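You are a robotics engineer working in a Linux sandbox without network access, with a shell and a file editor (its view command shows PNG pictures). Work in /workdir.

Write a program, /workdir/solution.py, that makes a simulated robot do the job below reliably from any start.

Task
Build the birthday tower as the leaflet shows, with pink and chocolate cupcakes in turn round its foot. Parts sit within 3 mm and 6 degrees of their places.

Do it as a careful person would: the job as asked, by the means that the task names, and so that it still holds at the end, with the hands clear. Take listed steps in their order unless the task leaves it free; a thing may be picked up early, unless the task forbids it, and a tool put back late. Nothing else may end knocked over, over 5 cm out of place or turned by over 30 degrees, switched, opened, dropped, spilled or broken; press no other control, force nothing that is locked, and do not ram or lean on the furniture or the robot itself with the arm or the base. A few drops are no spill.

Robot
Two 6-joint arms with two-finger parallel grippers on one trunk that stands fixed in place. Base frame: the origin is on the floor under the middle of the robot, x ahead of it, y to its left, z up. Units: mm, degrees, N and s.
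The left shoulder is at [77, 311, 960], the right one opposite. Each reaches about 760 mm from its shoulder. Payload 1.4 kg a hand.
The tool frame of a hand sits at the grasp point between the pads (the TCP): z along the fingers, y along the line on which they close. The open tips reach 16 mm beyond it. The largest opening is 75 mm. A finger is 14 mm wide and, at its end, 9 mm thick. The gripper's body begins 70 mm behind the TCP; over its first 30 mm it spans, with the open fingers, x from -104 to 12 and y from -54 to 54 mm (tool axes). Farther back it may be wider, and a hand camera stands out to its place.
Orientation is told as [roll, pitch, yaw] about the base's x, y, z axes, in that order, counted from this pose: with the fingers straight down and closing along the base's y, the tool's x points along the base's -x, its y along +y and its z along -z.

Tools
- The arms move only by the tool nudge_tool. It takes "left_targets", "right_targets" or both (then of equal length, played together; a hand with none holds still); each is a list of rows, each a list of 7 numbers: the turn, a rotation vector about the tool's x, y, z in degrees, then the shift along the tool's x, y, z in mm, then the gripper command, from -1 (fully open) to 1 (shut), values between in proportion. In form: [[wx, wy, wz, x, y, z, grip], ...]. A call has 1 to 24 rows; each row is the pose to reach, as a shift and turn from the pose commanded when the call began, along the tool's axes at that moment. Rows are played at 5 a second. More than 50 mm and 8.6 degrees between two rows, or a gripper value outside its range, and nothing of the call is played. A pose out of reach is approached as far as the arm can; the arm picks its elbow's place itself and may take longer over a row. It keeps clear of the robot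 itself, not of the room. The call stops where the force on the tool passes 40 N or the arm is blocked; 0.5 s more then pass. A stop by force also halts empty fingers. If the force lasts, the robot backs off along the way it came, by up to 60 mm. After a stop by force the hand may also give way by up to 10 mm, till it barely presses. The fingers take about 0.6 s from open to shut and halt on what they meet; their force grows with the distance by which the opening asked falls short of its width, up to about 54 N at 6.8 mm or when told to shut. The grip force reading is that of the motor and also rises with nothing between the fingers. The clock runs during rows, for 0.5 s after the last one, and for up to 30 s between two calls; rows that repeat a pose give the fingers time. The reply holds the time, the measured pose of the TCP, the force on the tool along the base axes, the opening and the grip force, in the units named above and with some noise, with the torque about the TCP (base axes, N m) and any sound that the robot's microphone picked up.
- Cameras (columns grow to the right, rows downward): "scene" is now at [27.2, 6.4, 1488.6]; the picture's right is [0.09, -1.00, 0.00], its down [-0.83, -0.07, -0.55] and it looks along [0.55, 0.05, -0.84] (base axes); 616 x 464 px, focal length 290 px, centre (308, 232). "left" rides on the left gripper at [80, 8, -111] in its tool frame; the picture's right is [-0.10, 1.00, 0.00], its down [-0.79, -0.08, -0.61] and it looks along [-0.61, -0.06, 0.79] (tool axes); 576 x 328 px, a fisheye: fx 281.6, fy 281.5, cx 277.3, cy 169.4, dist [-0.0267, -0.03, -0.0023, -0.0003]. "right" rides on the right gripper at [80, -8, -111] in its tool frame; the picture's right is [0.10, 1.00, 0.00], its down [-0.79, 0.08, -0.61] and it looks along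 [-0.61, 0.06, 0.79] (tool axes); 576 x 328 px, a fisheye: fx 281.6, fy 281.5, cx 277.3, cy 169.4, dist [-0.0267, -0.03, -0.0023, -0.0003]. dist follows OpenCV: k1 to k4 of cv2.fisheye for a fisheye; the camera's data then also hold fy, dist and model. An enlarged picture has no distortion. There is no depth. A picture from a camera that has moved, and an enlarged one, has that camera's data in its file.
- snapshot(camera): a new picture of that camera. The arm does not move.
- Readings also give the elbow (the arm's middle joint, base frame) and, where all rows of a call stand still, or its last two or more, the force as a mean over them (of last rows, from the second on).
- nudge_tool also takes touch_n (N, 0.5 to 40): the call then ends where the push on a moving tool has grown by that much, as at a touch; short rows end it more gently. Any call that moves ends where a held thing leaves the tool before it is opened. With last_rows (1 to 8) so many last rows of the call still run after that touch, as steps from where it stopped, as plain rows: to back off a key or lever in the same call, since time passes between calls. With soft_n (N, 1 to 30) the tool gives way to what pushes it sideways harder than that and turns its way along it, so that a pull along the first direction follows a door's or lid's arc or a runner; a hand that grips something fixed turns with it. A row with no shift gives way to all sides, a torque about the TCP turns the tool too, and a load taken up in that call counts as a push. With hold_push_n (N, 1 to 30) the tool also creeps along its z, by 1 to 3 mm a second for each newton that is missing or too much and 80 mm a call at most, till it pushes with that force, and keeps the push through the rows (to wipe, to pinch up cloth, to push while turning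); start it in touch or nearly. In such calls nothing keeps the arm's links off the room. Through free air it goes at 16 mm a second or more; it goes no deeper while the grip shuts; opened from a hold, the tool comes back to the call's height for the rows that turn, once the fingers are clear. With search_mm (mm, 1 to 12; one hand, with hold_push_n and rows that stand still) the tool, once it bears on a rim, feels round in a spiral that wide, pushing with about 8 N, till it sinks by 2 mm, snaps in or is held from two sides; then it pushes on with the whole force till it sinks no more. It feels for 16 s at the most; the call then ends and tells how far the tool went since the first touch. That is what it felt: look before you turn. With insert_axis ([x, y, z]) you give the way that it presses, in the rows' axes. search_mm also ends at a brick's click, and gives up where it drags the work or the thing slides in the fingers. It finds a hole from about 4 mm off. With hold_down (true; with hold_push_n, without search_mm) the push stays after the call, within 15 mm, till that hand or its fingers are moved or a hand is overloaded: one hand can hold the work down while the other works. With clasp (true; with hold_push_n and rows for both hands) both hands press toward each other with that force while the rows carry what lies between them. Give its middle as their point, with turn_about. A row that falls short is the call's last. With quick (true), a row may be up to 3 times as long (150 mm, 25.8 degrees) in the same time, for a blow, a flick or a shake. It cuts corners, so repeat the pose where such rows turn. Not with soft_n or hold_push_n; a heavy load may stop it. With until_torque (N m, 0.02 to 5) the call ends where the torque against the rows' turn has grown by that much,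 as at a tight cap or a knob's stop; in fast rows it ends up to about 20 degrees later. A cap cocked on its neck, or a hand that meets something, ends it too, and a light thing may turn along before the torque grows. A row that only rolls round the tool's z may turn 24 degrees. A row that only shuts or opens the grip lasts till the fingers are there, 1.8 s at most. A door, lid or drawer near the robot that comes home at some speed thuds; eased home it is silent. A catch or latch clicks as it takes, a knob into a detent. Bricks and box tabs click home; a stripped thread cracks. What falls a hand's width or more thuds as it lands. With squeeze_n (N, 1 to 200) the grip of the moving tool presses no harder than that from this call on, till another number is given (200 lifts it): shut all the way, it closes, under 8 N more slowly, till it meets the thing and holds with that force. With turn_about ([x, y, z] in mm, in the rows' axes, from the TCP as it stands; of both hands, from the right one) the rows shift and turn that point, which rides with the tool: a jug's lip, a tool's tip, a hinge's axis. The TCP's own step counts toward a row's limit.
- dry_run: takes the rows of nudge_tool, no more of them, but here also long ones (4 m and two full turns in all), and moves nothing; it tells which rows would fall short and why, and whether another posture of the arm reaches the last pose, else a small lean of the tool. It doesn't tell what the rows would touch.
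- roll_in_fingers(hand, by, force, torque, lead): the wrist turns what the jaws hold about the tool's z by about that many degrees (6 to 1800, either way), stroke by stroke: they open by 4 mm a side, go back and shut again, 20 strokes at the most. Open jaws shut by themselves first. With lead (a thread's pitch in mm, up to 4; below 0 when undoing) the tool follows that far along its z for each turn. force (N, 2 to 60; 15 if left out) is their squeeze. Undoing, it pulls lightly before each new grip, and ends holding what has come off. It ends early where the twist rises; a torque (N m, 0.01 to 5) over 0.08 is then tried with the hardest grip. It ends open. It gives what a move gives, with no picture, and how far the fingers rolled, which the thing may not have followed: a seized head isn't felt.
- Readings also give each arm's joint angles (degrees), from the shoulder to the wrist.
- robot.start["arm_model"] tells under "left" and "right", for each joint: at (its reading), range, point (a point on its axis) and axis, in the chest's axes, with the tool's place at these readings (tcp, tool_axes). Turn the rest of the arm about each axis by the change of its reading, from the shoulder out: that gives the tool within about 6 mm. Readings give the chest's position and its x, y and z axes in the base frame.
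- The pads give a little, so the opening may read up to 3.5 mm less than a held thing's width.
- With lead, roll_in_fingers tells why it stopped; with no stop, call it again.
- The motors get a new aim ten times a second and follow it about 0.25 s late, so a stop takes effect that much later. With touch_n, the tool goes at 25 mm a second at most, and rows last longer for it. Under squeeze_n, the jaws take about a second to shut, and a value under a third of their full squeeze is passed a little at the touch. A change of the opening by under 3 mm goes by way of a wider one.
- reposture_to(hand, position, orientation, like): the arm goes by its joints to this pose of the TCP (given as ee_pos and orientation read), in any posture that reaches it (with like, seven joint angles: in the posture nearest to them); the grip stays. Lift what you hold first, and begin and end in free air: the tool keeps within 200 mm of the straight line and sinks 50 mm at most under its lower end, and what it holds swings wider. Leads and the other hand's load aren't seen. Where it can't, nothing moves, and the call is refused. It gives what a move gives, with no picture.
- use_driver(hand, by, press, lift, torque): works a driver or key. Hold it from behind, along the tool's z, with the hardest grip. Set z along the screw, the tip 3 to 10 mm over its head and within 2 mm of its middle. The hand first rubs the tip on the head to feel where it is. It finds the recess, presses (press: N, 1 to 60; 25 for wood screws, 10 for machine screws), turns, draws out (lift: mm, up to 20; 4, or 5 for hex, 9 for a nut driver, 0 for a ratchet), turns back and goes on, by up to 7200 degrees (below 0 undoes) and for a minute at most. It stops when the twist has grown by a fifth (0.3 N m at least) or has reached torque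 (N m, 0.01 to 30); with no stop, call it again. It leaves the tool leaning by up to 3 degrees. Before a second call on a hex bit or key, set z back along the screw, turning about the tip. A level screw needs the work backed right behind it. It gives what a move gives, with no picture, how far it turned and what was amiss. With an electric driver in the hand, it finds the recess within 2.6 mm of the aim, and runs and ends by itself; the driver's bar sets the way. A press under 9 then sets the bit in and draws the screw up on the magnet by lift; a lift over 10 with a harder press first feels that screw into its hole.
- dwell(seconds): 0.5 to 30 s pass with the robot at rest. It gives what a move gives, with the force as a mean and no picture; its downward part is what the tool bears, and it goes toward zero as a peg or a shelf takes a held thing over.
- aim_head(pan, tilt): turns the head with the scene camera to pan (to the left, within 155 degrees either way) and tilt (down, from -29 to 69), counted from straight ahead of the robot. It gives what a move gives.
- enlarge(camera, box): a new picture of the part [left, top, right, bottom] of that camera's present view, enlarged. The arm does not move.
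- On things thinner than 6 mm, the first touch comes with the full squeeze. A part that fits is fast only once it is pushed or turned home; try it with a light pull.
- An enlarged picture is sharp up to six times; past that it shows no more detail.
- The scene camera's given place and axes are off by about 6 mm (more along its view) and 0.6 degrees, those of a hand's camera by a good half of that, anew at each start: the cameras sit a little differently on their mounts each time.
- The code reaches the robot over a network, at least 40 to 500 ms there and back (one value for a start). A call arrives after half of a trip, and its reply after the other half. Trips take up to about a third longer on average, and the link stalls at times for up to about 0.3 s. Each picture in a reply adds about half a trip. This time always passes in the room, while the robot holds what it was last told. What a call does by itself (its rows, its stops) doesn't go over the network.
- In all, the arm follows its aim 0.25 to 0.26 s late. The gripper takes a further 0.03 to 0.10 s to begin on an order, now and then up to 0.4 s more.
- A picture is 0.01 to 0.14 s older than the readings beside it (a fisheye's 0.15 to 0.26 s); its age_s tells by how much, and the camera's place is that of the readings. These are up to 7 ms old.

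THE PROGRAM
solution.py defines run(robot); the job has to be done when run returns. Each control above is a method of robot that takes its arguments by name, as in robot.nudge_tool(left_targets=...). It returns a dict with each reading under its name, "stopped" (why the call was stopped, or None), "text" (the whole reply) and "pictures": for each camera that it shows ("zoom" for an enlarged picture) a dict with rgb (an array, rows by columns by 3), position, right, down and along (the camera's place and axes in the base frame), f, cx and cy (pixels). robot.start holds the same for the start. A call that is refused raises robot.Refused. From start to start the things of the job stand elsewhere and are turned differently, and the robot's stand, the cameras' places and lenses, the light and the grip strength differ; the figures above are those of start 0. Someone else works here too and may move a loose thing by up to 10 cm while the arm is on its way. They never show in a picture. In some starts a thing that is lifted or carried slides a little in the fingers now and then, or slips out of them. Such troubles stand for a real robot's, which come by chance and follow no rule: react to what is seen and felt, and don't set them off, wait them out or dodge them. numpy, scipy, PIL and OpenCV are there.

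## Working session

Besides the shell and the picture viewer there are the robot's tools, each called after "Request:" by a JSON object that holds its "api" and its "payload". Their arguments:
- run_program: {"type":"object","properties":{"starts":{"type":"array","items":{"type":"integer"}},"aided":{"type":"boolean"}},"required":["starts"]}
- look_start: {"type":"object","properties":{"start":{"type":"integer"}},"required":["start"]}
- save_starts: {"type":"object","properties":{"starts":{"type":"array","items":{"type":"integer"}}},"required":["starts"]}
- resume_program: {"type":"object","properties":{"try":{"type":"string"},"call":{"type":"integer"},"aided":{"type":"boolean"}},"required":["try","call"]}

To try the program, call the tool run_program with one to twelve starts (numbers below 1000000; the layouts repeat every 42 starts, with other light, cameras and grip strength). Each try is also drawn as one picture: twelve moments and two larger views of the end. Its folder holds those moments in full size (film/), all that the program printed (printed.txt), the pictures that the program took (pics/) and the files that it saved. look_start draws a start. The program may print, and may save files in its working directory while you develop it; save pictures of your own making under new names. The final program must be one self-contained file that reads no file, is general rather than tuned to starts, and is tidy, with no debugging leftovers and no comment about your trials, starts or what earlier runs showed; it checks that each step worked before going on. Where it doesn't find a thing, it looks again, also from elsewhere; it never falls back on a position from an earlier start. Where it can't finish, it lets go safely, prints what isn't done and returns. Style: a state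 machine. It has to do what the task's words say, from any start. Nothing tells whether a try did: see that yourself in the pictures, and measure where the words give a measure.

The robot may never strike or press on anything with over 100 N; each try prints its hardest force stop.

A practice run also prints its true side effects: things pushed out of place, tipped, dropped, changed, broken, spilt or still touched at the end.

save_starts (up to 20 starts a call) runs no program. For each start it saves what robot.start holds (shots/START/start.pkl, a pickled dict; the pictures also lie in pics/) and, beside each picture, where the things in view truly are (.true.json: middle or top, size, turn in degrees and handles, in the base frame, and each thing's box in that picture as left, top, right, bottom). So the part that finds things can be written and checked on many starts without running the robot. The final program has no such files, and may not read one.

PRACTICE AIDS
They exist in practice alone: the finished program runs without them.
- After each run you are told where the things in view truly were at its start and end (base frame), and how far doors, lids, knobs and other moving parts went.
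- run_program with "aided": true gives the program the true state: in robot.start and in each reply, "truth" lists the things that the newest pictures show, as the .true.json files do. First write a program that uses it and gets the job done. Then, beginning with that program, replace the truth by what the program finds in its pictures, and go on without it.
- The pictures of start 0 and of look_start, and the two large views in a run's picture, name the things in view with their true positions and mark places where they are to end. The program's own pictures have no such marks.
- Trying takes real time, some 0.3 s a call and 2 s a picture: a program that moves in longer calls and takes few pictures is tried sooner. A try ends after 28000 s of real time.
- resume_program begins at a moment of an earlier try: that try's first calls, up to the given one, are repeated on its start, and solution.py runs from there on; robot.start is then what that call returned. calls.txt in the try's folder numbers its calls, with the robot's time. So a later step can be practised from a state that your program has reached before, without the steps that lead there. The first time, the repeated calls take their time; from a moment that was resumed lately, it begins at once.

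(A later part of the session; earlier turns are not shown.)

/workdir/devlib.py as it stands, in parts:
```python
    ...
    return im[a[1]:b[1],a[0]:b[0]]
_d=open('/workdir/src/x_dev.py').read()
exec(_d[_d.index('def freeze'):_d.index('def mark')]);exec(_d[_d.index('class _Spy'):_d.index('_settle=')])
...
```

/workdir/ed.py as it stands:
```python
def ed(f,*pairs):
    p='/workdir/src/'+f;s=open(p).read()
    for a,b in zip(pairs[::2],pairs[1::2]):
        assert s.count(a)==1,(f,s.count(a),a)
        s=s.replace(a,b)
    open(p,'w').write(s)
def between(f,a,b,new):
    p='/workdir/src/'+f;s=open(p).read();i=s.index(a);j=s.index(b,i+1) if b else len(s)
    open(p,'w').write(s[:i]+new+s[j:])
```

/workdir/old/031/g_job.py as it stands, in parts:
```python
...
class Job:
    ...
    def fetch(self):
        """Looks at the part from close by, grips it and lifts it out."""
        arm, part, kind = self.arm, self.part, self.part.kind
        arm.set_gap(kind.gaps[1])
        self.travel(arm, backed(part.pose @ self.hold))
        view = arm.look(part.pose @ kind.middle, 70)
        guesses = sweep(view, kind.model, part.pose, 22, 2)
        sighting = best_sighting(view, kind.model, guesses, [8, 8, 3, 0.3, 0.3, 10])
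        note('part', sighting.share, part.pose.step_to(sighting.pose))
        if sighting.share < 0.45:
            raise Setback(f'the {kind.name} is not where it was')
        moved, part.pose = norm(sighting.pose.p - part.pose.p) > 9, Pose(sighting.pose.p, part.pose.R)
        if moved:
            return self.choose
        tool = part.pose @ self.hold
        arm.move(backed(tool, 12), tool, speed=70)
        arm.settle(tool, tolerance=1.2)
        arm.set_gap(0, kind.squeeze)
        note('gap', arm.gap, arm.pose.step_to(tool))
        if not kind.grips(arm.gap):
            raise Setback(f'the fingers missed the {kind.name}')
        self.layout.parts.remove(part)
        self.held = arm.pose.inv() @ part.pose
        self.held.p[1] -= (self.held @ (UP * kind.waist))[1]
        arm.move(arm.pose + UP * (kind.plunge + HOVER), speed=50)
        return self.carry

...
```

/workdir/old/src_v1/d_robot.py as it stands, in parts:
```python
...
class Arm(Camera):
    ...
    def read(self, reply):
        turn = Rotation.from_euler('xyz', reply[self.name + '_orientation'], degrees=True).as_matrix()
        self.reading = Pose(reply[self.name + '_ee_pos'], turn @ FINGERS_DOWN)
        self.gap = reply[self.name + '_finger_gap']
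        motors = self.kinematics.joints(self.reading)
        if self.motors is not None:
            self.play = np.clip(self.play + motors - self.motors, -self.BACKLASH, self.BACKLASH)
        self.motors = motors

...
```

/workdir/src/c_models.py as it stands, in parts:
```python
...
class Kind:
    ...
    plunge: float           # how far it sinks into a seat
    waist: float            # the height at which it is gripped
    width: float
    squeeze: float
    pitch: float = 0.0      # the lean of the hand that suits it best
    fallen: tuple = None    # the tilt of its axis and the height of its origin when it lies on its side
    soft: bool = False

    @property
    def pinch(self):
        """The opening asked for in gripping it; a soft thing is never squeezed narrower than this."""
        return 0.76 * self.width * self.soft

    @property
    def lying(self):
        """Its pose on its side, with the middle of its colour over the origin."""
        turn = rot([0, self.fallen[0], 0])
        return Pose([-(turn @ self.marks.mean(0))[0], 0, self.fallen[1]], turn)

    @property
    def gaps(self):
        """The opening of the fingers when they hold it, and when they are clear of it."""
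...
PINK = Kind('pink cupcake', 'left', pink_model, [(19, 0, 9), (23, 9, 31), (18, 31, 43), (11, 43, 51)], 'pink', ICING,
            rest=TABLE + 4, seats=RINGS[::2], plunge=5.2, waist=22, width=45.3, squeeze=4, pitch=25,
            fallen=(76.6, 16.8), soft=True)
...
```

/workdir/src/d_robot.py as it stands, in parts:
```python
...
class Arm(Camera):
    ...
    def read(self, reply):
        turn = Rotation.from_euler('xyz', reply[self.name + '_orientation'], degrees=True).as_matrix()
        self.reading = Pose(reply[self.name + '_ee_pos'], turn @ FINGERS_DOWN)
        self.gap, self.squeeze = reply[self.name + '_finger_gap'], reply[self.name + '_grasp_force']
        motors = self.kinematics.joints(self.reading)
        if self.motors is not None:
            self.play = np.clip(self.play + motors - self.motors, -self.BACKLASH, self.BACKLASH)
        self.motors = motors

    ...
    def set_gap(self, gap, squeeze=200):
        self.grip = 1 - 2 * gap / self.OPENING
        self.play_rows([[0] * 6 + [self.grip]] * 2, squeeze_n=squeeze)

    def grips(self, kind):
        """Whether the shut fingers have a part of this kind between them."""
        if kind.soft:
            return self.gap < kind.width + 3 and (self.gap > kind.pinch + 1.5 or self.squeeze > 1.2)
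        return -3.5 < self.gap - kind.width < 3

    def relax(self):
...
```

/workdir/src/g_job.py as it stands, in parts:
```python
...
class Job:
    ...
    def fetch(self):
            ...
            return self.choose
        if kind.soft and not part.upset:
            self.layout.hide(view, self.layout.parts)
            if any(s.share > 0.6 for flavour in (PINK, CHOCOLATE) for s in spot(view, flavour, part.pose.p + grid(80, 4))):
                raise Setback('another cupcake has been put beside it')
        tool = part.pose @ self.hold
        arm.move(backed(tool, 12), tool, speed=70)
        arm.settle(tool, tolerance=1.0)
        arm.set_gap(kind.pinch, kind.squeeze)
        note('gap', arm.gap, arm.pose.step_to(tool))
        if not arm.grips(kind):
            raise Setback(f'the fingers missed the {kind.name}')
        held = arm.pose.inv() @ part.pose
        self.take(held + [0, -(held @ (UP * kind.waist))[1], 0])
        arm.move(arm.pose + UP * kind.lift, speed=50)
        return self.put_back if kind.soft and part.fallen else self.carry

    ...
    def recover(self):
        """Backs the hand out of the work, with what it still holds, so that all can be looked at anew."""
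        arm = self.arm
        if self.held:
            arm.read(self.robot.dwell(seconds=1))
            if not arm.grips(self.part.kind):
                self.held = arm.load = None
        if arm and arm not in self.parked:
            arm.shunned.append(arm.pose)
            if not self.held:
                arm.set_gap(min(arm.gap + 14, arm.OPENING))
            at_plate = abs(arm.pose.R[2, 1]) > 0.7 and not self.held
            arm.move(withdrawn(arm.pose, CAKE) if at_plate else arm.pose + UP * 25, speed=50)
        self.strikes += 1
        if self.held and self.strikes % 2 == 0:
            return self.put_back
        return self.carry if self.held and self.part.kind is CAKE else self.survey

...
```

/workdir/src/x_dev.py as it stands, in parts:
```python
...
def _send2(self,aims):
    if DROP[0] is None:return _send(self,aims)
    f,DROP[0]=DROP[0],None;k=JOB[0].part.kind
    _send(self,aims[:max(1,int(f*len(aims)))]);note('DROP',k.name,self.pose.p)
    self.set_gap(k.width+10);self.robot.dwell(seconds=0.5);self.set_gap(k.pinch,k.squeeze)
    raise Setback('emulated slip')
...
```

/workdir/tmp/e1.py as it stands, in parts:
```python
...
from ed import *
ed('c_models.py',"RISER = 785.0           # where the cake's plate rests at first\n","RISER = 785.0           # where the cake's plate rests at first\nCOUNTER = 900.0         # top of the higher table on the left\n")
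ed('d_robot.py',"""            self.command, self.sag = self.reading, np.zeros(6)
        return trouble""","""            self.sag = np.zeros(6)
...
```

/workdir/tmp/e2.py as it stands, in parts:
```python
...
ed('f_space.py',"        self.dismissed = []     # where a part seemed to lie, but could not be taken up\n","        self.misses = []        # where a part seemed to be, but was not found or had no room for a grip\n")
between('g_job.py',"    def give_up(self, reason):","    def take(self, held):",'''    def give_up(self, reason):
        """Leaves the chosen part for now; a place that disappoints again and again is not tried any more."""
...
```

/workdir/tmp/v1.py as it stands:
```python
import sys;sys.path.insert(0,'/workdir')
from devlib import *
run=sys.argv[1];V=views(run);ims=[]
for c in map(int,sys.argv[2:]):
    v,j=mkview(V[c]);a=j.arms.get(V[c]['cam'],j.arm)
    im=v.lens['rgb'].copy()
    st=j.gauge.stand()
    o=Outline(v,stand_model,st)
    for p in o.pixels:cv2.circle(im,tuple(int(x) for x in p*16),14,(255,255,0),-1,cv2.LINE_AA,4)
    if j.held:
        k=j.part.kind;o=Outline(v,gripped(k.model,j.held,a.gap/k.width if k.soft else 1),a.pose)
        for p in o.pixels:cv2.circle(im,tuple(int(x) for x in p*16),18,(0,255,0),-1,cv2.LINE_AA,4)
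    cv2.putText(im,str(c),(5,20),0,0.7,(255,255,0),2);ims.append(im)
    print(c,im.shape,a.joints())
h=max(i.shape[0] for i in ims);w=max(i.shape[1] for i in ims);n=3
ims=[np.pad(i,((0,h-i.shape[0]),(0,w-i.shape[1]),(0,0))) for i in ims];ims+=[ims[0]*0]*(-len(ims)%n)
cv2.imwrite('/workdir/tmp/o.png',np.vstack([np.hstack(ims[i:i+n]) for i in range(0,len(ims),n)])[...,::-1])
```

Request:
{"api": "run_program", "payload": {"starts": [9,45]}}

```text
start 9: the program ran to its end; ended at 715 s after 388 calls; force stops 0; side effects: none; picture: runs/050_start9/film.png
truly, at the start (base frame, mm): blue tower stand middle [563.0, -50.0, 759.0], turned 8.0 degrees; pink cupcake middle [455.0, 315.0, 769.0], turned 79.0 degrees; chocolate cupcake middle [450.0, 226.0, 769.0], turned -31.0 degrees; pink cupcake middle [537.0, 208.0, 769.0], turned 86.0 degrees; chocolate cupcake middle [543.0, 305.0, 769.0], turned 78.0 degrees; pink cupcake middle [623.0, 298.0, 769.0], turned 82.0 degrees; chocolate cupcake middle [612.0, 198.0, 769.0], turned -133.0 degrees; pink cupcake middle [699.0, 264.0, 769.0], turned -86.0 degrees; chocolate cupcake middle [688.0, 187.0, 769.0], turned -39.0 degrees; gold pillar middle [499.0, -249.0, 809.0], turned -78.0 degrees; striped candle middle [450.0, -260.0, 786.0], turned -78.0 degrees; gold pillar middle [509.0, -296.0, 809.0], turned -78.0 degrees; striped candle middle [460.0, -307.0, 786.0], turned -78.0 degrees; gold pillar middle [519.0, -343.0, 809.0], turned -78.0 degrees; striped candle middle [470.0, -354.0, 786.0], turned -78.0 degrees; gold pillar middle [529.0, -390.0, 809.0], turned -78.0 degrees
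truly, at the end (base frame, mm): blue tower stand middle [563.0, -50.0, 759.0], turned 8.0 degrees; pink cupcake middle [457.0, 315.0, 769.0], turned 79.0 degrees; chocolate cupcake middle [449.0, 227.0, 769.0], turned -31.0 degrees; pink cupcake middle [537.0, 208.0, 769.0], turned 86.0 degrees; chocolate cupcake middle [543.0, 306.0, 769.0], turned 76.0 degrees; pink cupcake middle [623.0, 299.0, 769.0], turned 81.0 degrees; chocolate cupcake middle [612.0, 199.0, 769.0], turned -134.0 degrees; pink cupcake middle [699.0, 265.0, 769.0], turned -87.0 degrees; chocolate cupcake middle [687.0, 188.0, 769.0], turned -40.0 degrees; gold pillar middle [499.0, -249.0, 809.0], turned -78.0 degrees; striped candle middle [450.0, -260.0, 786.0], turned -78.0 degrees; gold pillar middle [509.0, -296.0, 809.0], turned -78.0 degrees; striped candle middle [460.0, -307.0, 786.0], turned -78.0 degrees; gold pillar middle [519.0, -343.0, 809.0], turned -78.0 degrees; striped candle middle [470.0, -354.0, 786.0], turned -78.0 degrees; gold pillar middle [529.0, -390.0, 809.0], turned -78.0 degrees

start 45: the program ran to its end; ended at 706 s after 390 calls; force stops 0; side effects: tw cupcake2 broken; tw cupcake3 broken; picture: runs/050_start45/film.png
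truly, at the start (base frame, mm): blue tower stand middle [496.0, -82.0, 759.0], turned 86.0 degrees; pink cupcake middle [378.0, 236.0, 769.0], turned 150.0 degrees; chocolate cupcake middle [410.0, 138.0, 769.0], turned 52.0 degrees; pink cupcake middle [486.0, 144.0, 769.0], turned 99.0 degrees; chocolate cupcake middle [480.0, 222.0, 769.0], turned 146.0 degrees; pink cupcake middle [555.0, 228.0, 769.0], turned -167.0 degrees; chocolate cupcake middle [563.0, 125.0, 769.0], turned -156.0 degrees; pink cupcake middle [639.0, 247.0, 769.0], turned -56.0 degrees; chocolate cupcake middle [641.0, 132.0, 769.0], turned -178.0 degrees; gold pillar middle [406.0, -294.0, 809.0], turned -94.0 degrees; striped candle middle [356.0, -291.0, 786.0], turned -94.0 degrees; gold pillar middle [403.0, -342.0, 809.0], turned -94.0 degrees; striped candle middle [353.0, -338.0, 786.0], turned -94.0 degrees; gold pillar middle [399.0, -390.0, 809.0], turned -94.0 degrees; striped candle middle [349.0, -386.0, 786.0], turned -94.0 degrees; gold pillar middle [396.0, -438.0, 809.0], turned -94.0 degrees
truly, at the end (base frame, mm): blue tower stand middle [496.0, -82.0, 759.0], turned 86.0 degrees; pink cupcake middle [378.0, 236.0, 769.0], turned 151.0 degrees; chocolate cupcake middle [411.0, 136.0, 769.0], turned 53.0 degrees; pink cupcake middle [486.0, 143.0, 769.0], turned 99.0 degrees; chocolate cupcake middle [479.0, 220.0, 769.0], turned 146.0 degrees; pink cupcake middle [556.0, 229.0, 769.0], turned -166.0 degrees; chocolate cupcake middle [563.0, 125.0, 769.0], turned -156.0 degrees; pink cupcake middle [639.0, 247.0, 769.0], turned -56.0 degrees; chocolate cupcake middle [641.0, 132.0, 769.0], turned -178.0 degrees; gold pillar middle [406.0, -294.0, 809.0], turned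 -94.0 degrees; striped candle middle [356.0, -291.0, 786.0], turned -94.0 degrees; gold pillar middle [403.0, -342.0, 809.0], turned -94.0 degrees; striped candle middle [353.0, -338.0, 786.0], turned -94.0 degrees; gold pillar middle [399.0, -390.0, 809.0], turned -94.0 degrees; striped candle middle [349.0, -386.0, 786.0], turned -94.0 degrees; gold pillar middle [396.0, -438.0, 809.0], turned -94.0 degrees
```

```bash
cd /workdir; for s in 9 45; do for w in 46.5 47.5 48.5 49.5 50.5 56.5 57.5 58.5 59.5; do echo -n "$w: "; cat runs/050_start$s/notes.txt | grep "TRY $w:" | awk '{printf "%s>%s/%s ", $6,$10,$11}'; echo; done; done
```

```text
46.5: 47.1>39.8/2.6 45.9>39.0/3.8 46.9>39.3/2.1 46.0>37.5/4.5 46.7>39.3/2.6 46.1>39.1/2.6 46.2>37.7/4.6 46.0>37.6/4.9 46.7>39.7/2.5 46.0>39.1/2.9 46.7>39.5/2.8 46.8>39.3/2.7 
47.5: 47.9>40.4/1.5 47.8>40.3/2.5 47.5>38.9/2.7 47.3>38.4/3.2 47.5>40.0/2.2 48.0>38.3/4.0 47.6>40.1/2.5 47.6>39.0/3.0 47.8>37.1/4.8 47.8>38.9/3.1 47.5>40.4/2.4 47.3>38.5/3.4 
48.5: 48.1>36.5/5.6 48.3>36.8/4.8 49.0>39.8/2.5 48.1>39.3/3.1 48.0>38.2/2.8 48.2>37.6/3.8 48.5>36.6/5.4 48.4>40.6/2.0 48.4>37.8/4.7 49.0>39.7/2.5 48.0>38.2/3.6 48.6>39.1/2.8 
49.5: 49.8>39.4/2.4 49.8>39.3/2.5 49.5>39.5/2.4 49.2>38.9/3.1 49.6>40.0/2.0 49.8>39.7/2.3 49.1>39.2/2.9 49.7>39.5/3.0 49.9>39.4/2.9 49.9>40.4/2.1 49.6>40.5/1.8 50.0>39.5/2.6 
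50.5: 50.6>39.5/2.5 50.5>40.2/2.1 50.6>39.9/1.5 50.8>39.0/2.8 50.8>38.3/3.6 50.6>38.5/3.3 50.2>39.8/2.4 50.5>40.1/2.4 50.6>40.3/1.8 50.5>38.6/3.4 50.5>39.4/2.9 50.6>38.8/2.9 
56.5: 56.3>38.4/3.6 56.3>39.6/2.2 56.3>39.6/2.3 57.1>38.7/3.3 56.0>39.6/1.8 56.1>38.6/3.1 57.1>40.2/2.3 56.0>39.7/2.7 56.1>40.0/2.9 56.4>38.6/2.5 56.3>40.2/2.2 56.9>40.3/2.4 
57.5: 57.9>38.8/3.2 57.9>38.8/2.5 57.7>39.5/2.6 57.5>39.5/2.9 57.4>38.7/3.1 57.7>38.3/2.8 57.3>38.8/3.1 57.9>39.0/3.0 57.9>39.7/2.7 57.3>39.5/2.5 57.4>38.3/3.3 57.0>39.1/2.7 
58.5: 58.1>39.5/2.7 58.8>39.6/2.5 58.3>38.6/2.8 58.2>39.9/2.4 58.9>38.1/3.7 58.5>39.1/2.9 58.7>39.2/2.7 59.1>39.6/2.8 58.3>39.3/2.6 58.5>39.1/2.4 58.7>39.9/2.0 58.2>38.8/2.0 
59.5: 59.4>40.0/2.0 59.5>38.7/3.1 59.4>40.2/1.8 59.8>38.8/2.7 58.9>38.1/3.2 59.2>38.5/3.1 59.9>39.9/1.8 59.7>39.6/2.4 59.0>39.9/1.8 59.1>39.9/2.5 58.7>39.4/2.3 59.9>37.4/4.3 
46.5: 47.2>39.7/2.6 46.2>38.3/3.6 46.3>35.4/5.0 46.3>37.2/4.6 46.7>39.5/2.4 47.0>39.2/2.7 46.2>38.4/4.1 46.7>35.1/6.4 46.7>36.6/3.1 46.3>40.1/2.7 46.5>37.9/4.5 46.3>39.3/3.2 
47.5: 47.8>40.4/1.6 47.3>40.2/2.3 47.1>36.8/3.6 47.3>36.6/4.9 47.4>40.3/2.2 47.2>38.4/3.3 47.3>40.3/2.6 47.6>33.7/5.5 47.5>38.1/1.7 47.2>39.9/2.8 48.0>40.4/2.2 47.3>39.7/2.5 
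48.5: 48.6>37.7/4.1 48.2>34.3/6.1 48.6>38.6/1.9 48.4>38.3/2.8 49.3>39.0/2.9 48.4>39.1/2.3 48.1>39.3/2.5 49.1>37.9/2.4 48.3>36.5/3.2 48.9>41.6/1.4 48.6>41.2/2.0 48.9>39.2/3.0 
49.5: 49.9>39.6/2.6 49.6>36.9/3.0 49.3>36.0/4.6 49.3>38.7/3.2 49.7>39.4/2.4 49.2>38.7/2.8 49.2>39.2/3.2 49.1>35.8/4.3 49.6>33.3/6.5 49.7>38.0/4.5 49.3>41.4/1.9 49.0>39.3/2.7 
50.5: 50.4>40.1/1.9 50.7>37.8/3.2 51.2>37.7/3.0 50.6>38.5/3.8 50.6>38.4/2.9 50.9>38.8/2.7 50.4>40.0/2.8 50.5>37.2/2.7 50.4>34.4/5.1 50.0>40.5/2.1 50.1>40.0/2.9 50.4>40.0/2.2 
56.5: 56.1>39.5/2.3 56.5>36.6/3.4 56.7>36.6/2.9 56.5>36.4/5.7 56.5>36.9/4.6 57.1>38.3/3.7 56.5>41.0/2.2 56.3>37.3/2.7 56.8>37.4/2.2 56.9>40.3/3.1 56.1>40.1/2.7 56.2>39.8/2.6 
57.5: 57.9>39.2/2.9 57.4>38.3/2.2 57.6>38.3/2.5 57.5>38.1/3.2 57.9>39.7/2.1 57.4>39.0/2.3 57.9>40.0/2.9 57.3>37.8/2.4 57.5>34.4/5.0 57.5>39.8/2.7 57.8>33.4/1.6 57.9>37.6/5.1 
58.5: 58.9>39.8/2.5 58.1>36.4/3.5 58.4>36.7/3.0 58.4>39.1/2.1 58.8>38.2/3.4 58.9>38.2/3.5 59.0>39.6/2.8 58.9>38.1/2.1 58.7>37.5/1.7 58.9>40.5/2.3 58.6>39.7/3.0 58.4>39.5/2.7 
59.5: 59.5>40.3/2.1 59.4>37.3/3.1 59.8>37.6/2.7 59.3>40.0/2.4 59.5>37.4/4.0 59.3>39.3/2.1 60.0>40.5/1.9 60.0>37.5/2.3 59.4>39.7/3.3 59.7>41.6/2.0 59.5>40.3/2.8 59.7>40.0/3.0 
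```

```bash
cd /workdir; for r in 050_start45 049_start45 049_start9; do echo == $r; awk '$3=="CUP"{printf "\n%s: ",$4} $3=="TRY"{n=NF; if($NF=="DENT")n=NF-1; printf "%s|%s/%s ", $4,$(n-1),$n}' runs/$r/notes.txt | sed 's/:3|/|/g; s/0\///g' | cut -c1-900; echo; done
```

```text
== 050_start45

pink: 46.5|39.7/2.6 47.5|40.4/1.6 48.5|37.7/4.1 49.5|39.6/2.6 50.5|40.1/1.9 56.5|39.5/2.3 57.5|39.2/2.9 58.5|39.8/2.5 59.5|40.3/2.1 46.5|38.3/3.6 47.5|40.2/2.3 48.5|34.3/6.1 49.5|36.9/3.0 50.5|37.8/3.2 56.5|36.6/3.4 57.5|38.3/2.2 58.5|36.4/3.5 59.5|37.3/3.1 46.5|35.4/5.0 47.5|36.8/3.6 48.5|38.6/1.9 49.5|36.4.6 50.5|37.7/3.0 56.5|36.6/2.9 57.5|38.3/2.5 58.5|36.7/3.0 59.5|37.6/2.7 
chocolate: 46.5|37.2/4.6 47.5|36.6/4.9 48.5|38.3/2.8 49.5|38.7/3.2 50.5|38.5/3.8 56.5|36.4/5.7 57.5|38.1/3.2 58.5|39.1/2.1 59.5|40.2.4 46.5|39.5/2.4 47.5|40.3/2.2 48.5|39.2.9 49.5|39.4/2.4 50.5|38.4/2.9 56.5|36.9/4.6 57.5|39.7/2.1 58.5|38.2/3.4 59.5|37.4/4.0 46.5|39.2/2.7 47.5|38.4/3.3 48.5|39.1/2.3 49.5|38.7/2.8 50.5|38.8/2.7 56.5|38.3/3.7 57.5|39.2.3 58.5|38.2/3.5 59.5|39.3/2.1 
chocolate: 46.5|38.4/4.1 47.5|40.3/2.6 48.5|39.3/2.5 49.5|39.2/3.2 50.5|40.2.8 56.5|41.2.2 57.5|40.2.9 58.5|39.6/2.8 59.5|40.5/1.9 46.5|35.1/6.4 47.5|33.7/5.5 48.5|37.9/2.4 49.5|35.8/4.3 50.5|37.2/2.7 56.5|37.3/2.7 57.5|37.8/2.4 58.5|38.1/2.1 59.5|37.5/2.3 46.5|36.6/3.1 47.5|38.1/1.7 48.5|36.5/3.2 49.5|33.3/6.5 50.5|34.4/5.1 56.5|37.4/2.2 57.5|34.4/5.0 58.5|37.5/1.7 
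pink: 59.5|39.7/3.3 46.5|40.1/2.7 47.5|39.9/2.8 48.5|41.6/1.4 49.5|38.4.5 50.5|40.5/2.1 56.5|40.3/3.1 57.5|39.8/2.7 58.5|40.5/2.3 59.5|41.6/2.0 46.5|37.9/4.5 47.5|40.4/2.2 48.5|41.2/2.0 49.5|41.4/1.9 50.5|40.2.9 56.5|40.1/2.7 57.5|33.4/1.6 
pink: 58.5|39.7/3.0 59.5|40.3/2.8 46.5|39.3/3.2 47.5|39.7/2.5 48.5|39.2/3.0 49.5|39.3/2.7 50.5|40.2.2 56.5|39.8/2.6 57.5|37.6/5.1 58.5|39.5/2.7 59.5|40.3.0 

== 049_start45

pink: 4>2|39.7/2.3 4>1|39.6/2.4 3.4|39.2/2.6 3>2|39.1/3.0 5>2.5|38.5/3.5 4>2|37.2/5.5 4>1|39.3/3.3 3.4|39.2/3.1 3>2|40.8/2.1 5>2.5|36.5/5.2 4>2|39.2/2.5 4>1|38.6/3.7 3.4|40.4/1.5 3>2|39.3/3.1 5>2.5|36.2/5.5 4>2|37.1/4.7 4>1|39.3.0 3.4|39.2.7 3>2|39.6/2.5 5>2.5|36.3/5.4 4>2|39.3/2.4 4>1|36.8/5.1 3.4|39.6/2.6 3>2|40.2.4 5>2.5|38.4/3.9 4>2|39.2/3.0 4>1|39.2.5 3.4|39.9/2.4 3>2|38.6/2.8 5>2.5|36.3/6.3 4>2|39.4/2.5 4>1|37.9/3.8 3.4|39.4/2.8 3>2|39.1/2.9 5>2.5|38.9/2.5 4>2|39.2.6 4>1|29.6/10.2 3.4|33.4/2.6 
chocolate: 3>2|39.1/2.9 5>2.5|39.1/2.5 4>2|38.3.6 4>1|38.5/2.9 3.4|38.6/3.2 3>2|39.3/2.2 5>2.5|38.4/3.4 4>2|39.3/2.5 4>1|38.9/2.7 3.4|38.6/2.7 3>2|39.3/2.0 5>2.5|35.2/6.3 4>2|36.7/3.9 4>1|37.3.6 3.4|37.1/4.1 3>2|38.9/1.9 5>2.5|37.2.9 4>2|37.6/3.6 4>1|36.4/4.5 3.4|37.5/3.2 3>2|36.4/4.0 5>2.5|37.6/3.3 4>2|36.8/3.8 4>1|36.4/4.1 3.4|37.8/2.5 3>2|39.2.2 5>2.5|37.5/3.0 4>2|36.9/3.9 4>1|36.5/4.2 3.4|38.7/2.4 3>2|37.5/2.8 5>2.5|37.7/2.8 4>2|32.8/6.0 
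chocolate: 4>1|40.5/2.2 3.4|39.7/3.5 3>2|40.8/2.1 5>2.5|39.2/3.3 4>2|39.5/2.8 4>1|39.5/3.2 3.4|39.5/3.0 3>2|39.4/2.6 5>2.5|40.2.9 4>2|39.4/3.6 4>1|39.7/2.7 3.4|39.5/2.8 3>2|39.7/3.2 5>2.5|37.8/5.2 4>2|39.8/2.8 4>1|39.2/3.2 3.4|40.2/2.4 3>2|39.7/1.9 5>2.5|39.3/2.6 4>2|39.6/3.1 4>1|39.4/3.3 3.4|39.7/3.2 3>2|39.5/3.3 5>2.5|36.9/5.8 4>2|39.7/3.5 4>1|39.7/2.4 3.4|40.3.1 3>2|41.3/1.1 5>2.5|39.7/3.0 4>2|41.2.0 4>1|39.6/3.1 3.4|40.1/2.8 3>2|39.9/3.2 5>2.5|40.2/2.7 4>2|40.3.1 4>1|39.5/3.2 3.4|39.4/3.6 3>2|40.2.2 5>2.5|39.7/2.6 4>2|39.9/2.6 4>1|39.8/2.8 3.4|39.8/2.8 3>2|39.7/2.4 5>2.5|39.8/3.1 4>2|40.2.8 4>1|39.4/3.3 3.4|40.2/2.6 3>2|40.2/2.9 5>2.5|40.2/2.4 4>2|39.9/2.2 
pink: 4>1|39.6/3.2 3.4|39.5/2.5 3>2|40.1/3.5 5>2.5|39.1/3.1 4>2|39.4/2.5 4>1|39.8/2.4 3.4|39.3/3.8 3>2|40.4/2.8 5>2.5|39.9/3.1 4>2|39.8/3.0 4>1|39.9/2.7 3.4|40.2.5 3>2|39.6/2.8 5>2.5|39.1/3.5 4>2|39.5/2.8 4>1|39.6/3.5 3.4|39.8/2.5 3>2|39.9/3.4 5>2.5|39.5/3.0 4>2|39.4/2.9 4>1|40.2.9 3.4|39.9/2.8 3>2|41.7/2.1 5>2.5|39.2/3.3 4>2|39.7/2.7 4>1|39.8/2.6 3.4|35.6.4 3>2|38.4/2.5 5>2.5|37.2/3.8 

== 049_start9

chocolate: 4>2|38.3.6 4>1|39.8/2.4 3.4|38.2/4.7 3>2|38.8/2.9 5>2.5|34.9/6.6 4>2|36.5/3.7 4>1|37.1/2.8 3.4|37.3/3.9 3>2|36.7/3.5 5>2.5|36.9/3.7 4>2|36.3/3.4 4>1|37.3/3.4 3.4|36.6/3.6 3>2|37.1/2.8 5>2.5|36.5/3.4 4>2|36.8/3.2 4>1|36.5/4.0 3.4|36.7/3.8 3>2|37.3.4 5>2.5|37.3/3.4 4>2|36.7/4.3 4>1|37.5/2.8 3.4|38.5/1.8 3>2|37.2/3.0 5>2.5|33.8/5.9 4>2|35.6/3.1 
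pink: 4>1|39.1/2.0 3.4|37.9/3.3 3>2|39.4/1.8 5>2.5|37.9/3.4 4>2|31.6/5.4 
pink: 4>1|39.8/2.3 3.4|39.7/2.9 3>2|39.3/3.7 5>2.5|36.5/5.5 4>1|39.6/2.6 3.4|39.6/2.3 3>2|39.1/3.1 5>2.5|36.3/6.4 4>1|38.3/3.7 3.4|39.2/2.8 3>2|40.3/2.5 5>2.5|36.6.2 4>1|39.3/2.8 3.4|39.2/3.2 3>2|39.2/3.1 5>2.5|36.4/6.0 4>1|39.4/2.4 3.4|39.8/2.4 3>2|39.6/2.4 5>2.5|38.3/3.7 4>1|39.1/3.0 3.4|39.5/2.3 3>2|39.9/2.1 5>2.5|36.9/5.5 4>1|38.5/3.3 3.4|39.3/2.7 3>2|39.8/2.2 5>2.5|36.9/5.1 4>1|38.5/3.5 3.4|40.2/2.1 3>2|39.2/2.9 5>2.5|37.7/4.3 4>1|39.3/2.7 3.4|39.6/2.4 3>2|40.3/2.3 5>2.5|38.4/3.8 4>1|35.2/5.1 3.4|36.6/4.0 3>2|36.9/3.4 5>2.5|37.7/2.9 4>1|37.3/2.7 3.4|37.3/2.9 3>2|36.7/3.6 5>2.5|37.3.0 4>1|36.9/3.3 3.4|36.4/3.9 3>2|37.4/2.9 5>2.5|36.8/3.0 4>1|36.5/3.9 3.4|37.2/2.8 
chocolate: 3>2|38.7/2.8 5>2.5|37.6/4.1 4>1|33.8/6.0 3.4|33.2/6.6 3>2|36.5/2.6 
chocolate: 5>2.5|36.8/6.2 4>1|39.4/2.9 3.4|39.6/2.8 3>2|39.7/3.1 5>2.5|38.9/3.9 4>1|39.2/3.2 3.4|39.8/2.7 3>2|40.3/2.0 5>2.5|39.2/2.3 4>1|39.5/2.7 3.4|39.5/2.6 3>2|40.3/2.1 5>2.5|39.5/2.5 4>1|39.6/2.7 3.4|40.4/2.3 3>2|35.1/5.3 5>2.5|38.1/2.7 4>1|36.6/3.5 3.4|37.1/3.4 3>2|38.7/2.7 5>2.5|37.3/3.6 4>1|38.2.7 3.4|38.6/2.0 3>2|37.6/2.8 5>2.5|37.6/3.0 4>1|37.7/2.8 3.4|37.3.4 3>2|38.4/2.1 5>2.5|37.7/2.8 4>1|36.9/3.3 3.4|37.2/3.2 3>2|37.2/3.4 5>2.5|37.8/2.9 4>1|37.1/3.1 3.4|34.7/5.9 3>2|33.3/5.6 
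pink: 5>2.5|36.3/5.4 4>1|39.2/2.3 3.4|39.3/2.8 5>2.5|37.9/3.5 4>1|38.9/3.5 3.4|39.1/3.4 5>2.5|36.4/5.9 4>1|39.2/2.1 3.4|39.1/2.6 5>2.5|37.7/3.4 4>1|38.6/2.9 3.4|38.9/2.6 5>2.5|39.2.9 4>1|39.2.9 3.4|38.9/3.2 5>2.5|38.9/3.1 4>1|38.4/3.2 3.4|38.9/2.3 5>2.5|36.2/5.3 4>1|38.1/4.1 3.4|38.7/2.4 5>2.5|35.9/5.8 4>1|38.6/2.7 3.4|39.6/2.3 5>2.5|36.3/5.6 4>1|39.3.0 3.4|38.5/3.0 5>2.5|36.4/5.4 
```

```bash
cd /workdir; cp -r src old/044; python - <<'EOF'
from ed import *
ed('c_models.py','''    @property
    def pinch(self):
        """The opening asked for in gripping it; a soft thing is never squeezed narrower than this."""
        return 0.76 * self.width * self.soft

''','','squeeze=4, pitch=25','squeeze=3, pitch=25')
ed('d_robot.py','''        if kind.soft:
            return self.gap < kind.width + 3 and (self.gap > kind.pinch + 1.5 or self.squeeze > 1.2)
        return -3.5 < self.gap - kind.width < 3
''','''        return -3.5 - 14 * kind.soft < self.gap - kind.width < 3
''',"        self.gap, self.squeeze = reply[self.name + '_finger_gap'], reply[self.name + '_grasp_force']\n","        self.gap = reply[self.name + '_finger_gap']\n")
ed('g_job.py','''        arm.set_gap(kind.pinch, kind.squeeze)
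''','''        arm.set_gap(0, kind.squeeze)
        if kind.soft:
            arm.wait()
''','''            arm.read(self.robot.dwell(seconds=1))
''','''            arm.wait()
''')
ed('d_robot.py','''    def grips(self, kind):''','''    def wait(self):
        """Gives the fingers time to come to rest."""
        self.read(self.robot.dwell(seconds=1))

    def grips(self, kind):''')
ed('x_dev.py','self.set_gap(k.pinch,k.squeeze)','self.set_gap(0,k.squeeze)')
EOF
grep -n -B12 -A6 SETBACK runs/044_start51/notes.txt | cut -c1-190; grep -n -B8 -A12 SETBACK runs/044_start47/notes.txt | cut -c1-190
```

```text
378-399 780 STATE carry
379-399 780 carry 3.08 0.23
380-401 787 STATE insert
381-402 787 above 0.93 [-1.94 -0.37 -0.01  0.26  0.75  0.27]
382-402 787 stand scene 0.45 [ 0.39  0.63 -1.51 -0.58 -0.55 -0.95]
383-403 787 pillars [0.28 0.48 0.88 0.69]
384-403 787 seat [-2.66 -0.07 18.29] 1.37
385-405 792   settle 1 [-0.36 -0.72 -0.46] [-0.68 -0.22  0.13] [-0.15 -0.54  0.23]
386-406 794 insert [2.04 1.68 4.74] [-0.59  0.77  0.13]
387-408 796 above 0.91 [-1.54  0.45 -0.01 -0.07  0.25  0.11]
388-408 796 stand scene 0.47 [-0.85  0.3  -0.32 -0.29 -0.68 -0.99]
389-408 796 seat [ 0.39  2.29 18.56] 0.88
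390:419 814 SETBACK the right hand does not come to rest in its place
391-419 814 STATE recover
392-421 818 STATE carry
393-421 818 carry 2.18 2.23
394-422 820 STATE insert
395-423 820 above 0.94 [ 1.01  0.19 -0.01  0.27 -0.14  0.1 ]
396-423 820 stand scene 0.42 [-0.42  0.28 -0.4  -0.22 -0.46  0.  ]
--
410-453 867   settle 7 [ 0.52  0.2  -3.54] [ 0.23 -0.06 -1.91] [0.09 0.26 0.15]
411-454 869 insert [ 1.16  2.94 11.37] [-2.52  1.82  0.06]
412-456 871 above 0.92 [ 1.4  -0.64 -0.01 -0.05 -0.24 -0.22]
413-456 871 stand scene 0.53 [ 4.   -0.23 -0.74  0.07  3.47  0.56]
414-456 871 seat [ 1.41  2.25 13.38] 2.48
415-464 885   settle 7 [-1.49 -1.18 -2.31] [-0.56 -0.44 -2.22] [-0.38  0.07 -0.11]
416-465 887 insert [ 5.1   3.96 11.65] [-1.9   1.83  0.31]
417-467 888 above 0.92 [-0.45  0.58 -0.01  0.   -0.02  0.01]
418-467 888 stand scene 0.47 [-1.    1.13 -1.69 -0.64 -0.93 -0.97]
419-467 888 seat [ 3.46  2.09 14.39] 0.84
420-476 904   settle 8 [-0.83  0.47 -3.56] [-0.72 -0.17 -2.41] [-0.12  0.49 -0.26]
421-477 906 insert [ 2.83  6.17 15.27] [-2.55  2.48  0.15]
422:478 908 SETBACK the cake does not go into its seat
423-478 908 STATE recover
424-480 911 STATE put_back
425-480 911 put back [ 681.42 -300.66  788.77] 8.0
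426-496 943 STATE survey
427-505 953 survey stand 0.99 [-0.67  0.51 -0.34 -0.11 -0.15 -0.35]
428-505 953 seated pillar 0.73 [ 0.98  1.25  0.04  0.32 -0.7   0.  ]
30-44 75 survey candle 4 (0.83, [370.0, -224.0, 762.0]) (0.81, [383.0, -178.0, 762.0]) (0.8, [357.0, -271.0, 762.0]) (0.79, [344.0, -317.0, 762.0])
31-44 75 survey pink cupcake 4 (0.91, [450.0, 282.0, 744.0]) (0.83, [582.0, 394.0, 744.0]) (0.81, [507.0, 376.0, 744.0]) (0.74, [335.0, 333.0, 744.0])
32-44 75 survey chocolate cupcake 4 (1.0, [525.0, 300.0, 744.0]) (1.0, [376.0, 265.0, 744.0]) (0.98, [433.0, 359.0, 744.0]) (0.98, [599.0, 317.0, 744.0])
33-44 75 counter [[890.0, 790.0, 1.0, 0.0, 300, 300, 0, 0, 900.0]]
34-44 75 STATE choose
35-44 75 STATE turn
36-44 75 turn [-69.3  69.3   0. ] 0.0 [444.97   3.82 762.  ] (0, 10) 6.7
37-47 89 stand left 0.14 [-8.19 -2.97  1.2   3.2   3.28 -9.33]
38:47 89 SETBACK the stand is not where it was
39-47 89 STATE recover
40-49 93 STATE survey
41-57 98 survey stand 0.97 [-50.61  32.73   0.46  -0.05   0.06  -0.75]
42-57 98 survey pillar 4 (1.0, [418.0, -238.0, 762.0]) (0.99, [405.0, -284.0, 762.0]) (0.93, [392.0, -330.0, 762.0]) (0.89, [431.0, -192.0, 762.0])
43-57 98 survey cake 1 (0.89, [569.0, -201.0, 784.0])
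44-57 98 survey candle 4 (0.83, [357.0, -270.0, 762.0]) (0.81, [383.0, -178.0, 762.0]) (0.81, [370.0, -224.0, 762.0]) (0.81, [344.0, -317.0, 762.0])
45-57 98 survey pink cupcake 4 (0.91, [450.0, 282.0, 744.0]) (0.81, [507.0, 376.0, 744.0]) (0.8, [582.0, 394.0, 744.0]) (0.77, [335.0, 333.0, 744.0])
46-57 98 survey chocolate cupcake 4 (1.0, [376.0, 265.0, 744.0]) (1.0, [525.0, 300.0, 744.0]) (0.98, [433.0, 359.0, 744.0]) (0.98, [599.0, 317.0, 744.0])
47-57 98 counter [[890.0, 790.0, 1.0, 0.0, 300, 300, 0, 0, 900.0]]
48-57 98 STATE choose
49-57 98 STATE turn
50-57 98 turn [-69.3  69.3   0. ] 0.0 [444.69  -3.38 762.  ] (20, 10) 6.7
```

```bash
cd /workdir; sed -n '362,470p' runs/044_start51/notes.txt | grep -v -E "seated|survey" | cut -c1-150; export OMP_NUM_THREADS=1; python tmp/v1.py 044_start51 402 403 423 456 467
```

```text
392 752 STATE choose
392 752 plan cake [ 652.73 -358.75  785.  ] 0 5.68 0.0
392 752 STATE fetch_cake
396 772 part 0.76 [-1.4  -1.22  1.77  0.05 -0.22  0.  ]
397 775   settle 0 [ 0.29 -0.37 -1.26] [ 0.29 -0.37 -1.26] [-0.05  0.06 -0.31]
398 777 closing 4.8 [ 7.06  0.12 14.33 -0.31 -2.78  0.22]
399 780 lifted 4.8 [-2.16 -0.28 47.87  0.26  0.85  0.11] [ 0.03 -0.31 -0.3   0.19  0.18  0.01]
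399 780 STATE carry
399 780 carry 3.08 0.23
401 787 STATE insert
402 787 above 0.93 [-1.94 -0.37 -0.01  0.26  0.75  0.27]
402 787 stand scene 0.45 [ 0.39  0.63 -1.51 -0.58 -0.55 -0.95]
403 787 pillars [0.28 0.48 0.88 0.69]
403 787 seat [-2.66 -0.07 18.29] 1.37
405 792   settle 1 [-0.36 -0.72 -0.46] [-0.68 -0.22  0.13] [-0.15 -0.54  0.23]
406 794 insert [2.04 1.68 4.74] [-0.59  0.77  0.13]
408 796 above 0.91 [-1.54  0.45 -0.01 -0.07  0.25  0.11]
408 796 stand scene 0.47 [-0.85  0.3  -0.32 -0.29 -0.68 -0.99]
408 796 seat [ 0.39  2.29 18.56] 0.88
419 814 SETBACK the right hand does not come to rest in its place
419 814 STATE recover
421 818 STATE carry
421 818 carry 2.18 2.23
422 820 STATE insert
423 820 above 0.94 [ 1.01  0.19 -0.01  0.27 -0.14  0.1 ]
423 820 stand scene 0.42 [-0.42  0.28 -0.4  -0.22 -0.46  0.  ]
424 820 pillars [0.31 0.48 0.89 0.72]
424 820 seat [ 1.57  0.02 16.81] 0.96
434 838   settle 9 [-1.17 -0.04 -2.9 ] [0.12 0.27 2.75] [ 0.05 -0.16 -0.34]
435 840 insert [0.9  2.1  4.59] [-1.19  1.25 -0.03]
437 842 above 0.92 [-0.5  -0.34 -0.01 -0.15  0.14 -0.17]
437 842 stand scene 0.51 [ 6.71 -0.08  0.59 -0.48  5.73 -2.05]
437 842 seat [-2.21  2.93 10.47] 0.16
441 849   settle 3 [2.21 0.16 5.59] [ 0.1  -0.13 -0.03] [-0.23  0.08  0.32]
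442 851 insert [1.57 2.15 5.08] [-0.98  1.41  0.16]
444 853 above 0.88 [-1.03 -0.1  -0.   -0.08  0.08  0.18]
444 853 stand scene 0.45 [ 1.1   1.31 -3.28 -0.87 -0.84 -1.17]
445 853 pillars [0.21 0.48 0.82 0.71]
445 853 seat [-1.25 -2.63 15.06] 0.78
453 867   settle 7 [ 0.52  0.2  -3.54] [ 0.23 -0.06 -1.91] [0.09 0.26 0.15]
454 869 insert [ 1.16  2.94 11.37] [-2.52  1.82  0.06]
456 871 above 0.92 [ 1.4  -0.64 -0.01 -0.05 -0.24 -0.22]
456 871 stand scene 0.53 [ 4.   -0.23 -0.74  0.07  3.47  0.56]
456 871 seat [ 1.41  2.25 13.38] 2.48
464 885   settle 7 [-1.49 -1.18 -2.31] [-0.56 -0.44 -2.22] [-0.38  0.07 -0.11]
465 887 insert [ 5.1   3.96 11.65] [-1.9   1.83  0.31]
467 888 above 0.92 [-0.45  0.58 -0.01  0.   -0.02  0.01]
467 888 stand scene 0.47 [-1.    1.13 -1.69 -0.64 -0.93 -0.97]
467 888 seat [ 3.46  2.09 14.39] 0.84
476 904   settle 8 [-0.83  0.47 -3.56] [-0.72 -0.17 -2.41] [-0.12  0.49 -0.26]
477 906 insert [ 2.83  6.17 15.27] [-2.55  2.48  0.15]
478 908 SETBACK the cake does not go into its seat
478 908 STATE recover
480 911 STATE put_back
480 911 put back [ 681.42 -300.66  788.77] 8.0
505 953 STATE choose
505 953 plan cake [ 654.   -359.67  785.  ] 0 5.53 0.0
505 953 STATE fetch_cake
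508 972 part 0.77 [-1.58  0.67  2.16 -0.42 -0.24 -0.  ]
509 975   settle 0 [ 0.26  0.65 -0.94] [ 0.26  0.65 -0.94] [ 0.01  0.03 -0.1 ]
510 977 closing 4.9 [ 7.36 -3.13 13.65  0.24 -2.41 -0.64]
511 980 lifted 4.9 [-2.67  1.19 49.33  0.26  0.75 -0.02] [ 0.05 -0.43 -0.05  0.1  -0.05  0.1 ]
511 980 STATE carry
511 980 carry 4.03 0.72
512 985 STATE insert
513 985 above 0.92 [-2.6  -0.14 -0.   -0.38 -1.2  -1.19]
513 985 stand scene 0.96 [-0.85  0.24  0.04 -0.08  0.13 -0.34]
513 985 seat [-1.6   1.47 20.78] 1.37
516 991   settle 2 [ 0.41 -0.66 -1.78] [-0.13 -0.67 -0.37] [0.77 0.27 0.21]
517 993 insert [1.4  0.5  2.15] [ 0.01  0.54 -0.31]
517 993 STATE release
521 998 placed 0.94 [ 0.36  0.51 -0.   -0.13 -0.27  0.08]
521 998 STATE choose
402 (464, 616, 3) [ 47.59  55.71 114.04 -78.56 111.36 -89.14]
403 (576, 576, 3) [ 47.59  55.71 114.04 -78.56 111.36 -89.14]
423 (464, 616, 3) [ 47.2   56.86 112.66 -78.98 111.5  -89.46]
456 (464, 616, 3) [ 47.63  59.86 110.92 -83.29 111.52 -89.65]
467 (464, 616, 3) [ 47.52  59.17 110.74 -81.02 111.22 -90.2 ]
```

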